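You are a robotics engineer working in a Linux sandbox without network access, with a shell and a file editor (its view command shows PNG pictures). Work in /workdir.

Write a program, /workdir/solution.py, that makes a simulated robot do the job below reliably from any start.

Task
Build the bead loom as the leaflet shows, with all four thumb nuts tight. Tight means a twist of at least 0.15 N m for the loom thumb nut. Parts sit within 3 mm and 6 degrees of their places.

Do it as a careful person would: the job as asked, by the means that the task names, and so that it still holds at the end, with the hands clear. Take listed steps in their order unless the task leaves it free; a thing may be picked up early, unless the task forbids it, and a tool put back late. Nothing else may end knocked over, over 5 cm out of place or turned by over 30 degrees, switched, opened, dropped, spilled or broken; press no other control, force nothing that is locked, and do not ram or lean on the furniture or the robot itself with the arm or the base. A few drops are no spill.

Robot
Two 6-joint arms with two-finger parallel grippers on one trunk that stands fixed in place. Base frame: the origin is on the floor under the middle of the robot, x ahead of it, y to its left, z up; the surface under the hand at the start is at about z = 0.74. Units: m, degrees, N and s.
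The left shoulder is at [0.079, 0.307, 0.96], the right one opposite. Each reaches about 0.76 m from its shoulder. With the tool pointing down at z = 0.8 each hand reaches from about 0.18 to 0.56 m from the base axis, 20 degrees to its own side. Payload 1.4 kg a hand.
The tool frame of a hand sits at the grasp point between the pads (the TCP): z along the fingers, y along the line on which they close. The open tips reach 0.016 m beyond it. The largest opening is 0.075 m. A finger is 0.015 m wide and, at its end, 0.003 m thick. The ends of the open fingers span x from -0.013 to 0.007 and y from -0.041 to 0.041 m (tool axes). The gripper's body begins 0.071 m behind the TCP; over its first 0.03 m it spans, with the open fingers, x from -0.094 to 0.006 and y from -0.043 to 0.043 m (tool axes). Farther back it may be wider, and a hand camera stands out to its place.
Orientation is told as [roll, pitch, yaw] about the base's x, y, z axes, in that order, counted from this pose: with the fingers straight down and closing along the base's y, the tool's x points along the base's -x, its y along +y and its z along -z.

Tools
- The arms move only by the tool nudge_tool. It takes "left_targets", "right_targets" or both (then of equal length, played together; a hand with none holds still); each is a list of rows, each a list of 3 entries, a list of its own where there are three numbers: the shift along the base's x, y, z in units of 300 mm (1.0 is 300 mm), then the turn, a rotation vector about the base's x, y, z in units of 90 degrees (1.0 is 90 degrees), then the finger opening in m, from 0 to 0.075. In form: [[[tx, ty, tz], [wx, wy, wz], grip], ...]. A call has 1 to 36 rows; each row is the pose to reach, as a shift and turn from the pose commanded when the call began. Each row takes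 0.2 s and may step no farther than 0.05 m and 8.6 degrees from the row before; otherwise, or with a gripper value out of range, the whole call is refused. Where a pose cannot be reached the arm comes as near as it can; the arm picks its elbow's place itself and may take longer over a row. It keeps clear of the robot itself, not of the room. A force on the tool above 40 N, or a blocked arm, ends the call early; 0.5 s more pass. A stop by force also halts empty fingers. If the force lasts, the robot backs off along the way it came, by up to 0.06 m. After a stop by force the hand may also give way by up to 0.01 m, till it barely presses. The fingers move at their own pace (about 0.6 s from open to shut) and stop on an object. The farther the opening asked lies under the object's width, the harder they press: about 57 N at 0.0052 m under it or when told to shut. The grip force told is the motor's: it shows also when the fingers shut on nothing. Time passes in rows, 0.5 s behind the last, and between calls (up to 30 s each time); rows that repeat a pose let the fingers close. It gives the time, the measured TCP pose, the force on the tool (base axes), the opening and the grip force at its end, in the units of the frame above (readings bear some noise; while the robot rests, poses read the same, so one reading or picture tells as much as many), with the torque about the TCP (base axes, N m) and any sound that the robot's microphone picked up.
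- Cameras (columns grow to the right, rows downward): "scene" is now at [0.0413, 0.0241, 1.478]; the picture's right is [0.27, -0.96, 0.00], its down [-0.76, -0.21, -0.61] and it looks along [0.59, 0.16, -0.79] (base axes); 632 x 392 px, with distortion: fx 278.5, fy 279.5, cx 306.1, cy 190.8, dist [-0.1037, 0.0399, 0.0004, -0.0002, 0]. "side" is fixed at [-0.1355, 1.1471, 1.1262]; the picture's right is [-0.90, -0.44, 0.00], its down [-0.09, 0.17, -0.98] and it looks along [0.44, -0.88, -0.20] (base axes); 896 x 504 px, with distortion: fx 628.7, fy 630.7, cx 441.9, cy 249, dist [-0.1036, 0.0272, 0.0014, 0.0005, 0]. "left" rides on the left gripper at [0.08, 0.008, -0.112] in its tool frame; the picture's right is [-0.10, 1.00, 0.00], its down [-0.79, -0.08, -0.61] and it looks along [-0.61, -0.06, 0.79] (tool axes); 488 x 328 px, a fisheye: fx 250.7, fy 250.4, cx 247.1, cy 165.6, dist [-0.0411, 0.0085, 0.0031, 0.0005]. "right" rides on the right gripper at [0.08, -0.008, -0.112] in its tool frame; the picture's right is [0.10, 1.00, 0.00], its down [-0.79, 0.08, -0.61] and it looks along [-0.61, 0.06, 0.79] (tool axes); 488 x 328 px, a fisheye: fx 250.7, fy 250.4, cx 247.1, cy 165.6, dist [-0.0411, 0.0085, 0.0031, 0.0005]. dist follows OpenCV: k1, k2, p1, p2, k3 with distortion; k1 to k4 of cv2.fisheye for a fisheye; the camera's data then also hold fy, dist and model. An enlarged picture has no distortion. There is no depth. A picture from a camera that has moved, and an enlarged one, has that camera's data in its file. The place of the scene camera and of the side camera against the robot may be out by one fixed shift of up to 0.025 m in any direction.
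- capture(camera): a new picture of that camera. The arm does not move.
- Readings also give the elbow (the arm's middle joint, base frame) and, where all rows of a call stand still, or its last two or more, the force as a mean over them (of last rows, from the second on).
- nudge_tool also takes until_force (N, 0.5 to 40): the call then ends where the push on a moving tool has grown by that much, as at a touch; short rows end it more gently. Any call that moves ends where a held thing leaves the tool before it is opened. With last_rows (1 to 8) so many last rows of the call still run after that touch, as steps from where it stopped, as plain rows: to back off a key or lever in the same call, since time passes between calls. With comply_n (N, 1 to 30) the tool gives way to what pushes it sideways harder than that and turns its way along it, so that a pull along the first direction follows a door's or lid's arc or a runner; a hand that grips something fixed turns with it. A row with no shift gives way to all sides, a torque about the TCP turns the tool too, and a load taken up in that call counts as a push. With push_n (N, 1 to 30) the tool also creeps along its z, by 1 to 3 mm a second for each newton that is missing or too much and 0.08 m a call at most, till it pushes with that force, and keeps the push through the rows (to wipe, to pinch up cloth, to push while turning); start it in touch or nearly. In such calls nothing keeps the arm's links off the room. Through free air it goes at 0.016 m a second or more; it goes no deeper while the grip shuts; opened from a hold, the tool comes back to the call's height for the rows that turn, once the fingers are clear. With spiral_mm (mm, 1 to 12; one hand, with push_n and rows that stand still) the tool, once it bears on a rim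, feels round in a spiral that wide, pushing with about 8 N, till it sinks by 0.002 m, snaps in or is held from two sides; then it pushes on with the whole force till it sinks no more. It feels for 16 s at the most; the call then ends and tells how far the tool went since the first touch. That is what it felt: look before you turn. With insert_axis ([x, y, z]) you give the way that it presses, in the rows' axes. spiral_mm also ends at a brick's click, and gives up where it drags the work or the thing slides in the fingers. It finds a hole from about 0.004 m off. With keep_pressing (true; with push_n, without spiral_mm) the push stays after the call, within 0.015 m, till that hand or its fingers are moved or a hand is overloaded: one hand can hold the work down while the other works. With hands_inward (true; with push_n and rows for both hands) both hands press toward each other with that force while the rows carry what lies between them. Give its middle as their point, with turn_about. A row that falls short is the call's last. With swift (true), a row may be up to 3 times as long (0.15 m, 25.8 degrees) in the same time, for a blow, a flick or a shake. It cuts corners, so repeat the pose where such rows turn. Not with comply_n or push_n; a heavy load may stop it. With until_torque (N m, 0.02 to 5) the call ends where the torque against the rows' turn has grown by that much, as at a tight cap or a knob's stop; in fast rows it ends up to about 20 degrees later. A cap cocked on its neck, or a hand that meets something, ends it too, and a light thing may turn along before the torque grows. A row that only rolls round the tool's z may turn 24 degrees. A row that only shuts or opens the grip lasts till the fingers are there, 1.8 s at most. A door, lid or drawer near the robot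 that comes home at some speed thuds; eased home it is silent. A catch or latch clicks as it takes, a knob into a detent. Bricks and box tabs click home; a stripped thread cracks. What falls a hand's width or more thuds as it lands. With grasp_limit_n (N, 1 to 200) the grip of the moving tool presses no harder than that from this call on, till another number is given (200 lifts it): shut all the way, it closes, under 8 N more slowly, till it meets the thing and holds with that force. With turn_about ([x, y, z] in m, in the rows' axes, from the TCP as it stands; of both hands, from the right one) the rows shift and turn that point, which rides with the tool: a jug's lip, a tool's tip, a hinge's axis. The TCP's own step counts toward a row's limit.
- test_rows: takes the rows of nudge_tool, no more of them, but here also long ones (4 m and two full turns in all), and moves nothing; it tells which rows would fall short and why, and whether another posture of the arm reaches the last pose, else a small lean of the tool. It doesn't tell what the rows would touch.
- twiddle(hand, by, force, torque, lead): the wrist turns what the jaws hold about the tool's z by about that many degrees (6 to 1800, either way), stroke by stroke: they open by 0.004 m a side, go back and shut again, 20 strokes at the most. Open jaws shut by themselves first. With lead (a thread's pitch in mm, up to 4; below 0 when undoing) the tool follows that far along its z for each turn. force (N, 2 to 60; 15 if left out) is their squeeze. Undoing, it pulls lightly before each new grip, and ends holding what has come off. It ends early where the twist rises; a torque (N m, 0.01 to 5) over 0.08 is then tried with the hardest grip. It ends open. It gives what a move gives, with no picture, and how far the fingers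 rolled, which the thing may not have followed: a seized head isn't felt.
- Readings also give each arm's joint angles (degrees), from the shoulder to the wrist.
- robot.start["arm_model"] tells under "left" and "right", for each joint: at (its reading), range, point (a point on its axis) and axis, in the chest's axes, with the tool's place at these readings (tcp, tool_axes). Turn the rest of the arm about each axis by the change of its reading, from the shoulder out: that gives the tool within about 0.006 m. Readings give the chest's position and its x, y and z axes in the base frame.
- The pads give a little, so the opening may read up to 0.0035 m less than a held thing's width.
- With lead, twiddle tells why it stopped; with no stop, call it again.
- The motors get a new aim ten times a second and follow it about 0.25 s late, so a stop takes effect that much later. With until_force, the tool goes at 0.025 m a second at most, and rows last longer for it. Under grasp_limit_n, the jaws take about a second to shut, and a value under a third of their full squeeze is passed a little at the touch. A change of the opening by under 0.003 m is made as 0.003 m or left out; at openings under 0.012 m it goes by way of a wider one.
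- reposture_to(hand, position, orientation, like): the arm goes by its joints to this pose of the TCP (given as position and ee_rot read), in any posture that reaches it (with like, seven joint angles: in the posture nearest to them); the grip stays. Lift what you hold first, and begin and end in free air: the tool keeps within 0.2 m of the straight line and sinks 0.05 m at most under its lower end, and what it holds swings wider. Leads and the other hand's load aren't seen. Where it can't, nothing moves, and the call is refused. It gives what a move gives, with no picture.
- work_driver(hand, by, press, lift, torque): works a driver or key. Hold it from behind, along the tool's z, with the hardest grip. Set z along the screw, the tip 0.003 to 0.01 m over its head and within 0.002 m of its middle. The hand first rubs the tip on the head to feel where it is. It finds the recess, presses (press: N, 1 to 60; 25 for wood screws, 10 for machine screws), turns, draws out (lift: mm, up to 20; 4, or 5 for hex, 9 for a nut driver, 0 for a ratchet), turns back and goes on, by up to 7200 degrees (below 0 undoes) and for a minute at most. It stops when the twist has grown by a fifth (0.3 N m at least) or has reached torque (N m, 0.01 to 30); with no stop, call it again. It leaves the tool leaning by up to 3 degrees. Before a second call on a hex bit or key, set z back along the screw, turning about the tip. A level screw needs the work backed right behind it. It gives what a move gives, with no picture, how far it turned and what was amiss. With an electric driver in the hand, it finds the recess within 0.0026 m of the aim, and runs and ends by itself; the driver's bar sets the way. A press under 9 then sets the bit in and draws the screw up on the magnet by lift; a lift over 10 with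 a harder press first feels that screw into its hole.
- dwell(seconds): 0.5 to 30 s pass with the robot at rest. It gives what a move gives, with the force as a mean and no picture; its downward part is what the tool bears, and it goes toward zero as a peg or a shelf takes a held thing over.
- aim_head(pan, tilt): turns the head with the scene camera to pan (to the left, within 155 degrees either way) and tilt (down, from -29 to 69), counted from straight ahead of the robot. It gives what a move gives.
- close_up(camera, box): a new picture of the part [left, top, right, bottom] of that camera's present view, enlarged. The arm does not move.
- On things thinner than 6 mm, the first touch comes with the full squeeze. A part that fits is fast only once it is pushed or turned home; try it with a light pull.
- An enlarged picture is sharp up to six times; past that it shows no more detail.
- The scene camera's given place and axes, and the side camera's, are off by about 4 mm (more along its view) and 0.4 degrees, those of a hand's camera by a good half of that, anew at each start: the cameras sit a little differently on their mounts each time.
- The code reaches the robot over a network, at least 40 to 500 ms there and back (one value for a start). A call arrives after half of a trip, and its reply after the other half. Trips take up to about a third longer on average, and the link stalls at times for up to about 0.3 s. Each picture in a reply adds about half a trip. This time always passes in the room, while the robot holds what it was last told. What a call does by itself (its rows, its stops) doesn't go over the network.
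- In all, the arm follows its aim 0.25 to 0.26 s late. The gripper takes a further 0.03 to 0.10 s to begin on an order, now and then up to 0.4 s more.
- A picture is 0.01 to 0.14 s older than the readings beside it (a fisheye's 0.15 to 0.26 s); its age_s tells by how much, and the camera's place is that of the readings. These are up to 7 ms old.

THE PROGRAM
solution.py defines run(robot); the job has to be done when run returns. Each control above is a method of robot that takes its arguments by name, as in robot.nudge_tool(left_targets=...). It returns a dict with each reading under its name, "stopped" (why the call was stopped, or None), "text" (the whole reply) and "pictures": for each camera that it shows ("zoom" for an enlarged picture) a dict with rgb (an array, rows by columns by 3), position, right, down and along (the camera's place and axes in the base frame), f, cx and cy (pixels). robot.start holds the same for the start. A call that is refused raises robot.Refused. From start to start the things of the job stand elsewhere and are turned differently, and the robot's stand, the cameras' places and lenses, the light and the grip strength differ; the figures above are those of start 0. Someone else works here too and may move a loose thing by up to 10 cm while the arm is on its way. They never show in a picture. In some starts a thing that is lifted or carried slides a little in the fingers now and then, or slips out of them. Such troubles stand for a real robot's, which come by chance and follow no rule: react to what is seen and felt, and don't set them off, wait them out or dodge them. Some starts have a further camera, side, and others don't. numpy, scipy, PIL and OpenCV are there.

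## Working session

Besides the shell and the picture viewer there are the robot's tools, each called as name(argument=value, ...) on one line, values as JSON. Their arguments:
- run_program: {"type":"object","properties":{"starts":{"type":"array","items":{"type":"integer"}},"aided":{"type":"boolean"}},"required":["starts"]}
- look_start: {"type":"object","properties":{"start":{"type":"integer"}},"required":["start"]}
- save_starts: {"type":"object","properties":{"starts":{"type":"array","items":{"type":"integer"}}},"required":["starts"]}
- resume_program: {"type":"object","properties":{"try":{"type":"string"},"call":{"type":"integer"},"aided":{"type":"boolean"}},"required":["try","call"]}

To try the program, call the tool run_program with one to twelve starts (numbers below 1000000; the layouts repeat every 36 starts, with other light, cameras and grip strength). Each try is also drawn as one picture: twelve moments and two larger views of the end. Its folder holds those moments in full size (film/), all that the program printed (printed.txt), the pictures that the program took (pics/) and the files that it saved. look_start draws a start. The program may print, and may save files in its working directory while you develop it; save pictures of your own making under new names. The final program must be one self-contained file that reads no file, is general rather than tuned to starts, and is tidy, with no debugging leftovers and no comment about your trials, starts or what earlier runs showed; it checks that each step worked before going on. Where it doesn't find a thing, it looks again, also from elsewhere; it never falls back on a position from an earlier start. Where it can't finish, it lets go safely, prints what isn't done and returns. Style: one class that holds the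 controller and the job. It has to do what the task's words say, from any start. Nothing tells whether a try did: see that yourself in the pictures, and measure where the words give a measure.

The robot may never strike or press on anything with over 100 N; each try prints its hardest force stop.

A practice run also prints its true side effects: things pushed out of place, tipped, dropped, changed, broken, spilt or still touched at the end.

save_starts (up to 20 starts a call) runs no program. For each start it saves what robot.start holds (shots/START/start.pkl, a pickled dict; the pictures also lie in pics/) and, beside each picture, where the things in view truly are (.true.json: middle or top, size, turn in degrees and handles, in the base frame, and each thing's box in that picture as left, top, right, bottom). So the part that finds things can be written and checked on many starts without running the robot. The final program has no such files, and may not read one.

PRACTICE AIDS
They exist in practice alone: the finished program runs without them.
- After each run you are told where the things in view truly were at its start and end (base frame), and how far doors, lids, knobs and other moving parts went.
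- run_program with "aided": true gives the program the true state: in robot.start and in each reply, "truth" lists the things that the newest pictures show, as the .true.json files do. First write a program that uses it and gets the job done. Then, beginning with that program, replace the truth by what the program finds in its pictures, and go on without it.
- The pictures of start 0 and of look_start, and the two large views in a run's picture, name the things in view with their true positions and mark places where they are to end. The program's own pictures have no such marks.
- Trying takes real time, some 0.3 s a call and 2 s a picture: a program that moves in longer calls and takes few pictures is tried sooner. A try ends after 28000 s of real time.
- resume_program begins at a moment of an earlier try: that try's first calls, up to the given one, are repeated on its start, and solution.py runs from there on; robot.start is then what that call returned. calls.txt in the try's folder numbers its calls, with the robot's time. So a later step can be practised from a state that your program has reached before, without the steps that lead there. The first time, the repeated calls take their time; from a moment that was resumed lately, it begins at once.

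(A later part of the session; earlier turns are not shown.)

```bash
cd /workdir; cat src/c_match.py
```

```text
# ----------------------------------------------------------------------------- fitting outlines
# A view is a picture without distortion: rgb, f, centre, the camera's pose T, and tone, which is the
# log of brightness and colour, or NaN where nothing is seen.

def camera_pose(picture):
    u, _, vt = np.linalg.svd(np.array([picture["right"], picture["down"], picture["along"]]).T)
    return pose(u @ vt, picture["position"])


def make_view(rgb, f, centre, T):
    mix = np.array([[.3, .5, .2], [1.2, -1.2, 0], [.5, .5, -1]], np.float32)
    tone = cv2.GaussianBlur(np.log(rgb.astype(np.float32) + 20) @ mix.T, (0, 0), .8)
    return Record(rgb=rgb, tone=tone, f=f, centre=np.array(centre, float), T=T)


def project(view, points):
    c = (points - view.T[:3, 3]) @ view.T[:3, :3]
    return c[..., :2] / np.maximum(c[..., 2:], 1e-3) * view.f + view.centre


def unproject(view, pixels, z):
    """Where the rays through these pixels reach the height z."""
    flat = (np.asarray(pixels, float) - view.centre) / view.f
    rays = np.concatenate([flat, np.ones_like(flat[..., :1])], -1) @ view.T[:3, :3].T
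    return view.T[:3, 3] + rays * (z - view.T[2, 3]) / rays[..., 2:]


def hidden(points, eye, solids, margin):
    """Which points lie behind one of the solids, grown by margin, as seen from eye."""
    result = np.zeros(len(points), bool)
    for body in solids:
        gap = points @ body.planes[:, :3].T + body.planes[:, 3] - margin
        rate = (eye - points) @ body.planes[:, :3].T
        t = -gap / np.where(np.abs(rate) < 1e-12, 1e-12, rate)
        enters, leaves = np.where(rate < 0, t, 0).max(1), np.where(rate >= 0, t, 1).min(1)
        result |= np.maximum(enters, 0) < np.minimum(leaves, 1)
    return result


def in_line_of_sight(view, s, T, solids):
    """Those of the solids that could hide some of the shape."""
    pixels = project(view, apply(T, s.edges[::7, :3]))
    low, high = pixels.min(0) - 40, pixels.max(0) + 40
    spans = [project(view, body.points) for body in solids]
    return [body for body, u in zip(solids, spans) if (u.min(0) < high).all() and (u.max(0) > low).all()]


def visible_edges(view, s, T, others=(), most=400):
    """Evenly spaced edge samples that show: their points, pixels, and directions along and across."""
    e, eye = s.edges, point(inv(T), view.T[:3, 3])
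    rays = unit(eye - e[:, :3])
    faces1, faces2 = (rays * e[:, 6:9]).sum(1), (rays * e[:, 9:12]).sum(1)
    e = e[np.where(e[:, 12] > 0, faces1 * faces2 < 0, np.maximum(faces1, faces2) > .05)]
    points = apply(T, e[:, :3])
    pixels = project(view, points)
    steps = project(view, points + e[:, 3:6] @ T[:3, :3].T) - pixels
    inside = (pixels > 3).all(1) & (pixels < np.array(view.tone.shape[1::-1]) - 4).all(1)
    run = np.cumsum(norm(steps, axis=1) * inside)
    i = np.flatnonzero(np.diff(np.floor(run / max(3, run.max(initial=0) / most)), prepend=0))
    i = i[~hidden(e[i, :3], eye, s.solids, -.9 * MM)]
    i = i[~hidden(points[i], view.T[:3, 3], others, -1 * MM)]
    along = unit(steps[i])
    return Record(points=points[i], pixels=pixels[i], along=along, across=along[:, ::-1] * [-1, 1], count=len(i))


def edge_strength(view, edges, reach):
    """How clearly (0 to 1) the picture has a matching edge at each offset across each sample."""
    offsets = np.arange(-reach - 1, reach + 2)[:, None, None] * edges.across[:, None, None]
    grid = edges.pixels[:, None, None] + offsets + np.array([[-2], [0], [2]]) * edges.along[:, None, None]
    tone = cv2.remap(view.tone, grid.astype(np.float32).reshape(edges.count, -1, 2), None, cv2.INTER_LINEAR,
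                     borderMode=cv2.BORDER_REPLICATE).reshape(edges.count, -1, 3, 3)
    across = norm((tone[:, 2:] - tone[:, :-2]).mean(2), axis=-1) / 2
    along = norm(tone[:, 1:-1, 2] - tone[:, 1:-1, 0], axis=-1) / 4
    strength = np.fmax(across - along, 0)
    return strength / (strength + .07)


def shares(edges):
    """Weights under which samples that fall on the same edge of the picture count once together."""
    apart = cdist(edges.pixels, edges.pixels, "sqeuclidean")
    return 1 / (np.exp(-apart / 6) * (edges.along @ edges.along.T) ** 2).sum(1)


def pixel_rates(view, edges, pivot):
    """How far each sample moves across its edge for a step of the shape's pose."""
    c = (edges.points - view.T[:3, 3]) @ view.T[:3, :3]
    depth = -(edges.across * c[:, :2]).sum(1) / c[:, 2]
    rates = np.c_[edges.across, depth] * view.f / c[:, 2:] @ view.T[:3, :3].T
    return np.c_[rates, np.cross(edges.points - pivot, rates)]


def fit(views, s, expected, deviation, others=(), start=None, scatter=4.):
    """The pose of a shape whose edges lie best on those of the views, near the expected pose.

    Many trial poses, scattered by some pixels about start, climb the edge strength together.
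    deviation is a spread or an information matrix. The score is the mean strength of the edges,
    and gain how much more strength they gather than chance would give.
    """
    T = expected if start is None else start
    prior = np.diag(deviation ** -2.) if deviation.ndim == 1 else deviation
    random = np.random.default_rng(0)
    screens = [in_line_of_sight(view, s, T, others) for view in views]
    for wide in [scatter] * (scatter > 2) + [min(scatter, 2), 0]:
        reach = int(3 * wide + 5)
        shown = [(view, visible_edges(view, s, T, screen)) for view, screen in zip(views, screens)]
        shown = [(view, edges) for view, edges in shown if edges.count]
        n = sum(edges.count for _, edges in shown)
        if n < 8:
            return Record(T=T, score=0., gain=0., count=n, information=prior)
        J = np.vstack([pixel_rates(view, edges, T[:3, 3]) for view, edges in shown])
        weights = np.concatenate([shares(edges) for _, edges in shown])
        strength = np.vstack([edge_strength(view, edges, reach) for view, edges in shown]) * weights[:, None]
        JJ, home = (J[:, :, None] * J[:, None]).reshape(n, 36), step_to(T, expected)
        cloud = np.linalg.cholesky(inv(J.T @ J / n / (wide ** 2 / 3 + 1e-6) + prior))
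        steps = random.standard_normal((40 if wide else 1, 6)) @ cloud.T
        steps[0] = 0
        rows = np.arange(n) * (2 * reach + 1)
        for blur in (2, 1.3, .8) if wide > 2 else (1.2, .7) if wide else (.6,):
            smooth = gaussian_filter1d(strength, blur, axis=1, mode="nearest")
            smooth, slope = smooth.ravel(), np.gradient(smooth, axis=1).ravel()
            for _ in range(6):
                offset = np.clip(steps @ J.T + reach, 0, 2 * reach - 1e-6)
                i, part = offset.astype(int) + rows, offset % 1
                value = smooth[i] + (smooth[i + 1] - smooth[i]) * part
                pull = (slope[i] + (slope[i + 1] - slope[i]) * part) @ J / 2 + (home - steps) @ prior
                information = (value @ JJ).reshape(-1, 6, 6) / (2 * blur ** 2 + 3) + prior
                steps = steps + 1.5 * np.linalg.solve(information, pull[..., None])[..., 0]
        gains = value.sum(1) - (((steps - home) @ prior) * (steps - home)).sum(1)
        best = gains.argmax()
        T = moved(T, steps[best])
    return Record(T=T, score=value[best].sum() / (weights.sum() + 5), gain=gains[best] - strength.mean() * n,
                  count=weights.sum(), information=information[best])


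def unevenness(view, s, T, middle, size):
    """How much the picture around middle varies within the areas that the shape's edges mark off.

    Unlike a fit's score, this grows with each edge of the picture that the pose leaves unexplained.
    """
    centre, half = project(view, middle), int(1.2 * size * view.f / norm(middle - view.T[:3, 3])) + 3
    tone = cv2.getRectSubPix(view.tone, (2 * half + 1,) * 2, centre.tolist())
    looks = np.dstack([tone, np.log(np.hypot(*np.gradient(tone, axis=(0, 1))).sum(-1) + .01) / 5])
    edges, overall = visible_edges(view, s, T), np.cov(looks.reshape(-1, 4).T)
    strokes = np.rint((edges.pixels[:, None] - centre + half + edges.along[:, None] * [[-3], [3]]) * 8).astype(np.int32)
    total = 0
    for thickness, weight in ((1, .8), (2, .2)):
        blank = cv2.polylines(np.ones(tone.shape[:2], np.uint8), strokes, False, 0, thickness, shift=3)
        areas = cv2.connectedComponents(blank, connectivity=4)[1]
        if thickness == 1:
            areas = areas[tuple(distance_transform_edt(areas == 0, return_distances=False, return_indices=True))]
        for area in np.unique(areas):
            own = looks[areas == area] - looks[areas == area].mean(0)
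            scatter = (own.T @ own + 6 * overall) / (len(own) + 6) + np.eye(4) * .015 ** 2
            total += weight * len(own) * np.linalg.slogdet(scatter)[1]
    return total / areas.size


def edge_maps(view, scale):
    """Edge strength in twelve directions, in a picture that is smaller by scale."""
    kept = vars(view).setdefault("maps", {})
    if scale not in kept:
        small = cv2.resize(view.tone, None, fx=1 / scale, fy=1 / scale, interpolation=cv2.INTER_AREA)
        small = cv2.GaussianBlur(small, (0, 0), .5)
        gx, gy = cv2.Sobel(small, -1, 1, 0) / 8, cv2.Sobel(small, -1, 0, 1) / 8
        xx, xy, yy = (gx * gx).sum(-1), (gx * gy).sum(-1), (gy * gy).sum(-1)
        maps = []
        for a in np.arange(0, 180, 15) * DEG:
            c, s = np.float32(np.cos(a)), np.float32(np.sin(a))
            across = np.abs(c * c * xx + 2 * c * s * xy + s * s * yy)
            g = np.fmax(np.sqrt(across) - 2 * np.sqrt(np.abs(xx + yy - across)), 0) ** 2
            g = g / (g + .03 ** 2)
            maps.append(g - .7 * cv2.blur(g, (9, 9)))
        kept[scale] = np.array(maps)
    return kept[scale]


def slide(view, s, poses, reach, others=(), scale=2):
    """Each pose shifted across the view, by reach pixels at most, to where it matches best; best first."""
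    maps, r = edge_maps(view, scale), int(reach / scale) + 1
    others = in_line_of_sight(view, s, poses[0], others)
    shown = [(T, visible_edges(view, s, T, others, 150)) for T in poses]
    shown = [(T, edges, np.rint((edges.pixels + .5) / scale - .5).astype(int)) for T, edges in shown if edges.count]
    if not shown:
        return [(0., poses[0])]
    every = np.vstack([cells for _, _, cells in shown])
    low, high = np.maximum(every.min(0) - r, 0), every.max(0) + r + 1
    patch = np.pad(maps[:, low[1]:high[1], low[0]:high[0]], ((0, 0), (r, r + 1), (r, r + 1)))
    windows = np.lib.stride_tricks.sliding_window_view(patch, (2 * r + 1, 2 * r + 1), (1, 2))
    found = []
    for T, edges, cells in shown:
        ways = np.rint(np.arctan2(edges.across[:, 1], edges.across[:, 0]) / DEG / 15).astype(int) % 12
        total = windows[ways, cells[:, 1] - low[1], cells[:, 0] - low[0]].sum(0)
        total = cv2.GaussianBlur(total, (0, 0), .7) / (edges.count + 10)
        row, column = np.unravel_index(total.argmax(), total.shape)
        depth = (edges.points.mean(0) - view.T[:3, 3]) @ view.T[:3, 2]
        shift = view.T[:3, :2] @ [column - r, row - r] * scale * depth / view.f
        found.append((total.max(), shifted(T, shift)))
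    return sorted(found, key=lambda match: -match[0])
```

```bash
cd /workdir; cat src/d_scene.py
```

```text
# ------------------------------------------------------------------------------ reading the table

PIXEL = .0008
CERTAIN = .75  # the merit from which a part counts as surely found


def tiles_around(picture, middle):
    """Six parts of the head camera's picture that together show the table around middle."""
    tiles = []
    for xs in ((-.25, .03), (-.01, .32)):
        for ys in ((-.55, -.16), (-.2, .2), (.16, .55)):
            c = apply(inv(camera_pose(picture)), [(middle[0] + x, middle[1] + y, BOARD_TOP) for x in xs for y in ys])
            flat = c[:, :2] / c[:, 2:]
            r2 = (flat ** 2).sum(1, keepdims=True)
            pixels = flat * (1 + picture["dist"][0] * r2 + picture["dist"][1] * r2 ** 2) * picture["f"]
            pixels = np.clip(pixels + [picture["cx"], picture["cy"]], 0, picture["rgb"].shape[1::-1])
            tiles.append([*pixels.min(0).tolist(), *pixels.max(0).tolist()])
    return tiles


def overhead_view(pictures, camera, middle):
    """Joins enlarged pictures into one that looks straight down from the same place on the table around middle."""
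    f = (camera[2, 3] - BOARD_TOP) / PIXEL
    T = pose(np.array([-Y, -X, -Z]).T, camera[:3, 3])
    centre = (np.array([middle[1] + .6, middle[0] + .35]) - camera[1::-1, 3]) / PIXEL
    size = (int(1.2 / PIXEL), int(.62 / PIXEL))
    total, weight = np.zeros(size[::-1] + (3,), np.float32), np.full(size[::-1], 1e-6, np.float32)
    to_rays = inv([[f, 0, centre[0]], [0, f, centre[1]], [0, 0, 1]])
    for picture in pictures:
        K = np.array([[picture["f"], 0, picture["cx"]], [0, picture["f"], picture["cy"]], [0, 0, 1]])
        rows, columns = (np.minimum(np.arange(n), np.arange(n)[::-1]) for n in picture["rgb"].shape[:2])
        fade = np.minimum(rows[:, None], columns).astype(np.float32) ** 2
        fade *= picture["rgb"].any(-1)
        warp = K @ camera[:3, :3].T @ T[:3, :3] @ to_rays
        fade = cv2.warpPerspective(fade, warp, size, flags=cv2.INTER_LINEAR | cv2.WARP_INVERSE_MAP)
        rgb = cv2.warpPerspective(picture["rgb"], warp, size, flags=cv2.INTER_CUBIC | cv2.WARP_INVERSE_MAP)
        total += rgb * fade[..., None]
        weight += fade
    view = make_view((total / weight[..., None]).astype(np.uint8), f, centre, T)
    view.tone[widened((weight < 1).astype(np.uint8), 4) > 0] = np.nan
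    return view


def find_board(view):
    """The grey board on the wooden table."""
    cell = 4
    warmth = cv2.resize(view.tone[..., 2] + view.tone[..., 1] / 2, None, fx=1 / cell, fy=1 / cell,
                        interpolation=cv2.INTER_AREA)
    warmth = np.clip(np.nan_to_num(warmth, nan=np.nanmedian(warmth)), *np.nanpercentile(warmth, [15, 70]))
    size = (np.array([BOARD_LENGTH, BOARD_WIDTH]) / PIXEL / cell).astype(int)
    outer, middle, inner = (cv2.boxFilter(warmth, -1, tuple(size + grow), normalize=False) for grow in (24, 0, -24))
    contrast = (outer - middle) / (np.prod(size + 24) - np.prod(size))
    contrast -= (middle - inner) / (np.prod(size) - np.prod(size - 24))
    row, column = np.unravel_index(contrast.argmax(), contrast.shape)
    guess = shifted(turn(Z, -90), unproject(view, [column * cell, row * cell], BOARD_TOP))
    trials = [shifted(guess, Z * dz) @ turn(Z, yaw) for dz in np.arange(-30, 31, 6) * MM for yaw in np.arange(-6, 6.1, .5)]
    starts = [T for _, T in slide(view, BOARD, trials, 40, scale=3)[:3]]
    fits = [fit([view], BOARD, guess, spread(30, (.25, .25, 5)), start=T) for T in starts]
    return max(fits, key=lambda found: found.gain)


def inside_board(board, points):
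    """How far within the board's rim each point lies; below zero outside it."""
    local = np.abs((points[..., :2] - board[:2, 3]) @ board[:2, :2])
    return np.minimum(BOARD_LENGTH / 2 - local[..., 0], BOARD_WIDTH / 2 - local[..., 1])


def floor_under(scene, points):
    """The height of the table, the board or the base's top under each point."""
    z = TABLE_TOP + np.clip(3 * inside_board(scene.board, points), 0, BOARD_TOP - TABLE_TOP)
    local = apply(inv(scene.base), points)
    return np.where((np.abs(local[:, :2]) < [.148, .09]).all(1), points[:, 2] - local[:, 2] + 16 * MM, z)


def colour_masks(view, board):
    """Which pixels of the overhead view show which colour, judged against the board's grey felt."""
    log = np.log(cv2.GaussianBlur(view.rgb, (0, 0), 1).astype(np.float32) + 8)
    felt = np.zeros(log.shape[:2], np.uint8)
    corners = [(x * .38, y * .14, 0) for x, y in ((-1, -1), (1, -1), (1, 1), (-1, 1))]
    cv2.fillConvexPoly(felt, project(view, apply(board, corners)).astype(np.int32), 1)
    seen = view.rgb.any(-1)
    samples = log[(felt > 0) & seen][::20]
    warmth = samples[:, 0] - samples[:, 2]
    log -= np.median(samples[warmth < np.median(warmth)], axis=0)
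    warm, pink = log[..., 0] - log[..., 2], (log[..., 0] + log[..., 2]) / 2 - log[..., 1]
    beige = (pink > -.14) & (pink < -.015) & seen
    table = np.median(warm[(felt == 0) & beige & (warm > .2)])
    bluer, cooler = log[..., 2] - background(log[..., 2]), background(warm) - warm
    pale = (np.abs(pink) < .07) & (warm > -.05) & (warm < table - .05)
    return dict(wood=beige & (warm > table + .11), brown=(pink > .01) & (pink < .16) & (warm > .22),
                pink=(pink > .25) & (warm > .15), purple=(pink > .15) & (warm < .15),
                brass=without_specks((pink < -.15) & (warm > .25), 3), teal=(pink < -.06) & (warm < -.08),
                white=pale & ((bluer > .25) | (cooler > .07) & (warm > .05) & (bluer > -.4)),
                table=beige & (warm > .17))


def background(values):
    """The median of the surroundings, about a hand's width across."""
    small = np.clip(values[::4, ::4] * 80 + 128, 0, 255).astype(np.uint8)
    return (cv2.resize(cv2.medianBlur(small, 21), values.shape[::-1]).astype(np.float32) - 128) / 80


def widened(values, cells):
    return cv2.dilate(values, cv2.getStructuringElement(cv2.MORPH_ELLIPSE, (2 * cells + 1,) * 2))


def without_specks(mask, width):
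    return cv2.morphologyEx(mask.astype(np.uint8), cv2.MORPH_OPEN, np.ones((width, width))) > 0


def large_patches(mask, area):
    """Only those patches of the mask that cover more than that area."""
    _, labels, stats, _ = cv2.connectedComponentsWithStats(without_specks(mask, 5).astype(np.uint8))
    large = stats[:, cv2.CC_STAT_AREA] * PIXEL ** 2 > area
    large[0] = False
    return cv2.dilate(large[labels].astype(np.uint8), np.ones((9, 9))) > 0


def silhouette(view, s, T, low=(0, 0), size=None):
    """The pixels that a shape covers, in the window of that size whose corner is at low."""
    mask = np.zeros(view.rgb.shape[:2] if size is None else size[::-1], np.uint8)
    for body in s.solids:
        pixels = np.rint(np.clip(project(view, apply(T, body.points)) - low, -9e3, 9e3)).astype(np.int32)
        cv2.fillConvexPoly(mask, cv2.convexHull(pixels), 1)
    return mask > 0


def colour_overlap(view, k, T, mask, covered):
    """How well (0 to 1) the part's silhouette agrees with the pixels of its colours around it."""
    pixels = project(view, apply(T, k.shape.edges[:, :3]))
    low = np.clip(pixels.min(0) - 10, 0, np.array(mask.shape[::-1]) - 1).astype(int)
    high = np.clip(pixels.max(0) + 10, low + 1, mask.shape[::-1]).astype(int)
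    window = np.s_[low[1]:high[1], low[0]:high[0]]
    own = silhouette(view, k.shape, T, low, high - low)
    near = (cv2.dilate(own.astype(np.uint8), np.ones((13, 13))) > 0) & ~covered[window]
    own, coloured = own & near, mask[window] & near
    both = (own & coloured).sum()
    return both / (coloured.sum() + 30) * min(1., 2 * both / (own.sum() + 30))


def colour_seeds(view, k, masks, covered, most):
    """Places and headings where the part's colours show in the right pattern, likeliest first."""
    cell = 4
    small = {name: cv2.GaussianBlur(cv2.resize((masks[name] & ~covered).astype(np.float32), None, fx=1 / cell,
                                               fy=1 / cell, interpolation=cv2.INTER_AREA), (0, 0), 1.3)
             for name in k.colours}
    yaws = np.arange(0, 180, min(10., .2 / k.size)) if len(k.probes) > 1 else np.zeros(1)
    best = np.zeros_like(small[k.colours[0]])
    heading = np.zeros_like(best)
    for yaw in yaws:
        way = -np.array([np.sin(yaw * DEG), np.cos(yaw * DEG)]) * MM / PIXEL / cell
        match = np.mean([np.sqrt(np.roll(small[name], np.rint(-x * way[::-1]).astype(int), (0, 1)))
                         for x, name in k.probes], axis=0) ** 2
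        heading[match > best] = yaw
        best = np.maximum(best, match)
    seeds = []
    while len(seeds) < most and best.max() > .15:
        row, column = (int(i) for i in np.unravel_index(best.argmax(), best.shape))
        seeds.append((unproject(view, (np.array([column, row]) + .5) * cell, BOARD_TOP + k.middle[2]), heading[row, column]))
        way = np.array([np.sin(heading[row, column] * DEG), np.cos(heading[row, column] * DEG)]) * k.size * .7
        ends = [tuple(int(i) for i in (column, row) + side * way / PIXEL / cell) for side in (-1, 1)]
        cv2.line(best, *ends, 0, 9)
    return seeds


def landed(k, T, eye, level):
    """The pose slid along the line of sight until the part's lowest point is at that level."""
    ray = point(T, k.middle) - eye
    return shifted(T, ray / ray[2] * (level - (k.shape.edges[:, :3] @ T[2, :3]).min() - T[2, 3]))


def ground_at(scene, k, middle):
    """The levels on which a part there may lie, lowest first, and the direction of a rim that it may lean on."""
    levels = [TABLE_TOP, BOARD_TOP, point(scene.base, Z * 16 * MM)[2]]
    for upper, T, half in ((2, scene.base, (.15, .092)), (1, scene.board, (BOARD_LENGTH / 2, BOARD_WIDTH / 2))):
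        within = half - np.abs(point(inv(T), middle)[:2])
        if within.min() > k.size + .008:
            return [levels[upper]], None
        if within.min() > -k.size - .008 and (upper == 1 or within.min() > -k.size / 2):
            return levels[upper - 1:upper + 1], T[:3, 1 - within.argmin()]
    return levels[:1], None


def unsteadiness(scene, k, T):
    """How far the pose is from resting: sunk into the floor, or with its middle outside its feet."""
    points = apply(T, k.shape.edges[:, :3])
    gaps = points[:, 2] - floor_under(scene, points)
    feet = cv2.convexHull((points[gaps < max(gaps.min() + MM, 3 * MM), :2] / MM).astype(np.float32))
    outside = -cv2.pointPolygonTest(feet, tuple(point(T, k.middle)[:2] / MM), True) * MM
    return max(0, outside) + max(0, abs(gaps.min()) - 4 * MM)


def ways_to_lie(scene, k, middle, yaw):
    """Groups of trial poses with their middle there, each with its level and its doubt about the lean."""
    levels, rim = ground_at(scene, k, middle)
    groups = [(level, [np.eye(4)], 1.5) for level in levels]
    if rim is not None:
        steepest = min(36, .7 / k.size + 10) if k.size < .1 else 4
        groups.append((levels[0], turn(rim, np.array([-3, -2, -1, 1, 2, 3]) * steepest / 3), 8))
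    for up, _ in k.rests:
        if k.round_about is not None and abs(up @ k.round_about) > .9:
            yaws = np.zeros(1)
        elif len(k.probes) == 1 or up is X:
            yaws = np.arange(0, 360 // (1 + (len(k.probes) > 1)), 20)
        else:
            yaws = yaw + np.linspace(-1, 1, 7) * min(18, .45 / k.size)
            yaws = np.r_[yaws, yaws + 180] if up is Y and len(k.same) == 2 else yaws
        for level, leans, doubt in groups:
            turns = (np.array(leans)[:, None] @ turn(Z, yaws) @ aligning(up, Z)).reshape(-1, 4, 4)
            yield shifted(turns, middle - point(turns, k.middle)), level, doubt


def fit_resting(view, k, T, level, doubt, others, scatter=4.):
    """Fits a part whose lowest point is at that level, with that doubt about its lean."""
    for _ in range(2):
        T = landed(k, T, view.T[:3, 3], level)
        found = fit([view], k.shape, T, spread((8, 8, 1.5), (doubt, doubt, 8)), others, scatter=scatter)
        T, scatter = found.T, 2
    return found


def identify(view, scene, k, middle, yaw, others, reach, agreement, favourite=None):
    """The best-fitting way for such a part to lie near middle; agreement is a second opinion on each pose."""
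    starts = []
    for trials, level, doubt in ways_to_lie(scene, k, middle, yaw):
        matches = slide(view, k.shape, [landed(k, T, view.T[:3, 3], level) for T in trials], reach, others)
        rated = [(match * agreement(T) - min(.05, 5 * unsteadiness(scene, k, T)), T) for match, T in matches[:14]]
        rated.sort(key=lambda start: -start[0])
        starts += [(rating, T, level, doubt) for rating, T in rated[:1 + (doubt > 5)]]
    best = max(start[0] for start in starts)
    found = [fit_resting(view, k, *start[1:], others) for start in starts if start[0] >= best - .4 * abs(best)]
    found += [favourite] * (favourite is not None)
    most = max(result.count for result in found) + 5
    for result in found:
        edges = (result.score + 1.5 * result.gain / most) / 2
        result.merit = edges + agreement(result.T) / 2 - min(.2, 25 * unsteadiness(scene, k, result.T))
    return max(found, key=lambda result: result.merit + .05 * (result is favourite))


def examine(view, scene, part, screens):
    """How a part lies according to a close view."""
    k, others = KINDS[part.kind], solids_of(scene, part) + screens
    starts = [part.T, slide(view, k.shape, [part.T], 24, others)[0][1]]
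    found = max((fit([view], k.shape, part.T, spread((3, 3, 1.2), (2.5, 2.5, 4)), others, T) for T in starts),
                key=lambda result: result.gain)
    middle, yaw = point(found.T, k.middle), np.arctan2(part.T[1, 0], part.T[0, 0]) / DEG
    if found.score < .3 or k.round_about is not Z:
        return identify(view, scene, k, middle, yaw, others, 30, lambda T: 1, found)
    usual = unevenness(view, k.shape, found.T, middle, k.size)
    return identify(view, scene, k, middle, yaw, others, 12,
                    lambda T: np.exp(2 * (usual - unevenness(view, k.shape, T, middle, k.size))), found)


def find_leaflet(view, board):
    """The leaflet's card, which stands behind the board; None if it does not show."""
    guess = board @ at_mm(0, 230, -10)
    T = slide(view, LEAFLET, [guess @ turn(Z, yaw) for yaw in np.arange(-30, 31)], 120, scale=3)[0][1]
    found = fit([view], LEAFLET, T, spread((10, 10, 1), (1, .2, 3)))
    return found.T if found.score > .2 else None


def find_base(view, board, wood):
    """The base, either way round, near the widest patch of wood."""
    patch = cv2.blur(wood[::4, ::4].astype(np.float32), (50, 50))
    row, column = np.unravel_index(patch.argmax(), patch.shape)
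    middle = shifted(board, unproject(view, [column * 4, row * 4], BOARD_TOP) - board[:3, 3])
    matches = slide(view, BASE, [middle @ turn(Z, yaw) for yaw in np.arange(0, 180, 1.5)], 90, scale=3)
    fits = [fit([view], BASE, T @ turn(Z, flip), spread((6, 6, 2), (1, 1, 3)))
            for _, T in matches[:2] for flip in (0, 180)]
    return max(fits, key=lambda found: found.gain)


def solids_of(scene, without=None):
    """The solids of the board, the base and the parts."""
    things = [(BOARD, shifted(scene.board, -2 * MM * Z)), (BASE, scene.base)]
    things += [(KINDS[part.kind].shape, part.T) for part in scene.parts if part is not without]
    return [body for s, T in things for body in placed(shape(solids=s.solids), T).solids]


def loom_shape(scene, without=None):
    """The base and the parts that sit on it, where they stand."""
    seated = [part for part in scene.parts if part.place is not None and part is not without]
    return join(placed(BASE, scene.base), *[placed(KINDS[part.kind].shape, part.T) for part in seated])


def scene_shape(scene, without=None):
    loose = [part for part in scene.parts if part.place is None and part is not without]
    return join(placed(BOARD, scene.board), loom_shape(scene, without),
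                *[placed(KINDS[part.kind].shape, part.T) for part in loose])


def move_loom(scene, base):
    for part in scene.parts:
        if part.place is not None:
            part.T = base @ inv(scene.base) @ part.T
    scene.base = base


def refit(view, s, T, deviation, yaws, reach):
    """Fits a large shape close to where it was or, failing that, turned by up to yaws and reach pixels away."""
    found = fit([view], s, T, deviation)
    if found.score < .42:
        matches = slide(view, s, T @ turn(Z, np.arange(-yaws, yaws + 1)), reach, scale=3)
        found = max([found] + [fit([view], s, T, deviation) for _, T in matches[:3]], key=lambda result: result.gain)
    return found


def follow_loom(view, scene):
    """Finds the board and the loom again; gives how clearly the loom showed."""
    board = refit(view, BOARD, scene.board, spread((5, 5, .05), (.01, .01, 1)), 8, 60)
    if board.score > .25 and norm(step_to(scene.board, board.T) / spread(1, .2)) > 1:
        scene.board = board.T
    loom = refit(view, placed(loom_shape(scene), inv(scene.base)), scene.base, spread((4, 4, .7), (.7, 1.5, 2)), 45, 300)
    if loom.score > .25:
        move_loom(scene, loom.T)
    return loom.score


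def still_there(view, scene, part, clarity):
    """Whether a known part shows where it was last seen or put. What a hand camera keeps missing is no part."""
    k = KINDS[part.kind]
    found = fit([view], k.shape, part.T, spread((1.5, 1.5, 1), 1.5), solids_of(scene, part), scatter=2)
    if part.place is not None:
        return found.score > .62 * clarity
    unmoved = found.score > max(.25, .8 * part.score) and norm(step_to(found.T, part.T)[:3]) < .003
    if unmoved and part.misses > 1:
        scene.foreign |= silhouette(view, k.shape, part.T)
    return unmoved and part.misses <= 1 and (part.merit > CERTAIN or part.misses > 0)


def covered_pixels(view, scene):
    """The pixels of an overhead view that show the known parts, or things that are no parts."""
    covered = scene.foreign.copy()
    if scene.leaflet is not None:
        covered |= widened(silhouette(view, LEAFLET, scene.leaflet).astype(np.uint8), 6) > 0
    for part in scene.parts:
        covered |= silhouette(view, KINDS[part.kind].shape, part.T)
    return covered


def find_parts(view, scene, masks, name):
    """Adds the parts of one kind that the scene lacks, as far as they show."""
    k = KINDS[name]
    missing = len(k.places) - sum(part.kind == name for part in scene.parts)
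    if not missing:
        return
    covered = covered_pixels(view, scene) | ("wood" in k.colours) & silhouette(view, BASE, scene.base)
    mask = np.any([masks[colour] for colour in k.colours], axis=0)
    others, found = solids_of(scene), []
    for middle, yaw in colour_seeds(view, k, masks, covered, missing + 9):
        if sum(result.merit > CERTAIN for result in found) < missing:
            result = identify(view, scene, k, middle, yaw, others, 20, lambda T: colour_overlap(view, k, T, mask, covered))
            twins = [other for other in found if norm(point(other.T, k.middle) - point(result.T, k.middle)) < .015]
            if all(result.merit > other.merit for other in twins):
                found = [other for other in found if not any(other is twin for twin in twins)] + [result]
    found.sort(key=lambda result: -result.merit)
    scene.parts += [Record(kind=name, T=result.T, score=result.score, merit=result.merit, place=None, misses=0)
                    for result in found[:missing] if result.merit > .5]


def first_scene(pictures, middle):
    """The board, the leaflet and the base, and the head camera's pose corrected so that the board lies level."""
    head = camera_pose(pictures[0])
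    seen = find_board(overhead_view(pictures, head, middle))
    board = shifted(turn(Z, np.arctan2(seen.T[1, 0], seen.T[0, 0]) / DEG), [*seen.T[:2, 3], BOARD_TOP])
    head = board @ inv(seen.T) @ head
    view = overhead_view(pictures, head, middle)
    masks = colour_masks(view, board)
    scene = Record(head=head, middle=middle, board=board, leaflet=find_leaflet(view, board), parts=[],
                   foreign=large_patches(masks["brass"], .002))
    scene.cloth, scene.table = (cv2.remap(mask.astype(np.uint8), project(view, GRID).astype(np.float32), None,
                                          cv2.INTER_NEAREST) > 0 for mask in (scene.foreign, masks["table"]))
    base = find_base(view, board, masks["wood"] & ~covered_pixels(view, scene))
    scene.base = base.T
    return scene if min(seen.score, base.score) > .25 else None


def add_new_parts(view, scene):
    masks = colour_masks(view, scene.board)
    for name in ("rail", "roller", "dish", "spool", "comb", "block", "nut"):
        find_parts(view, scene, masks, name)
```

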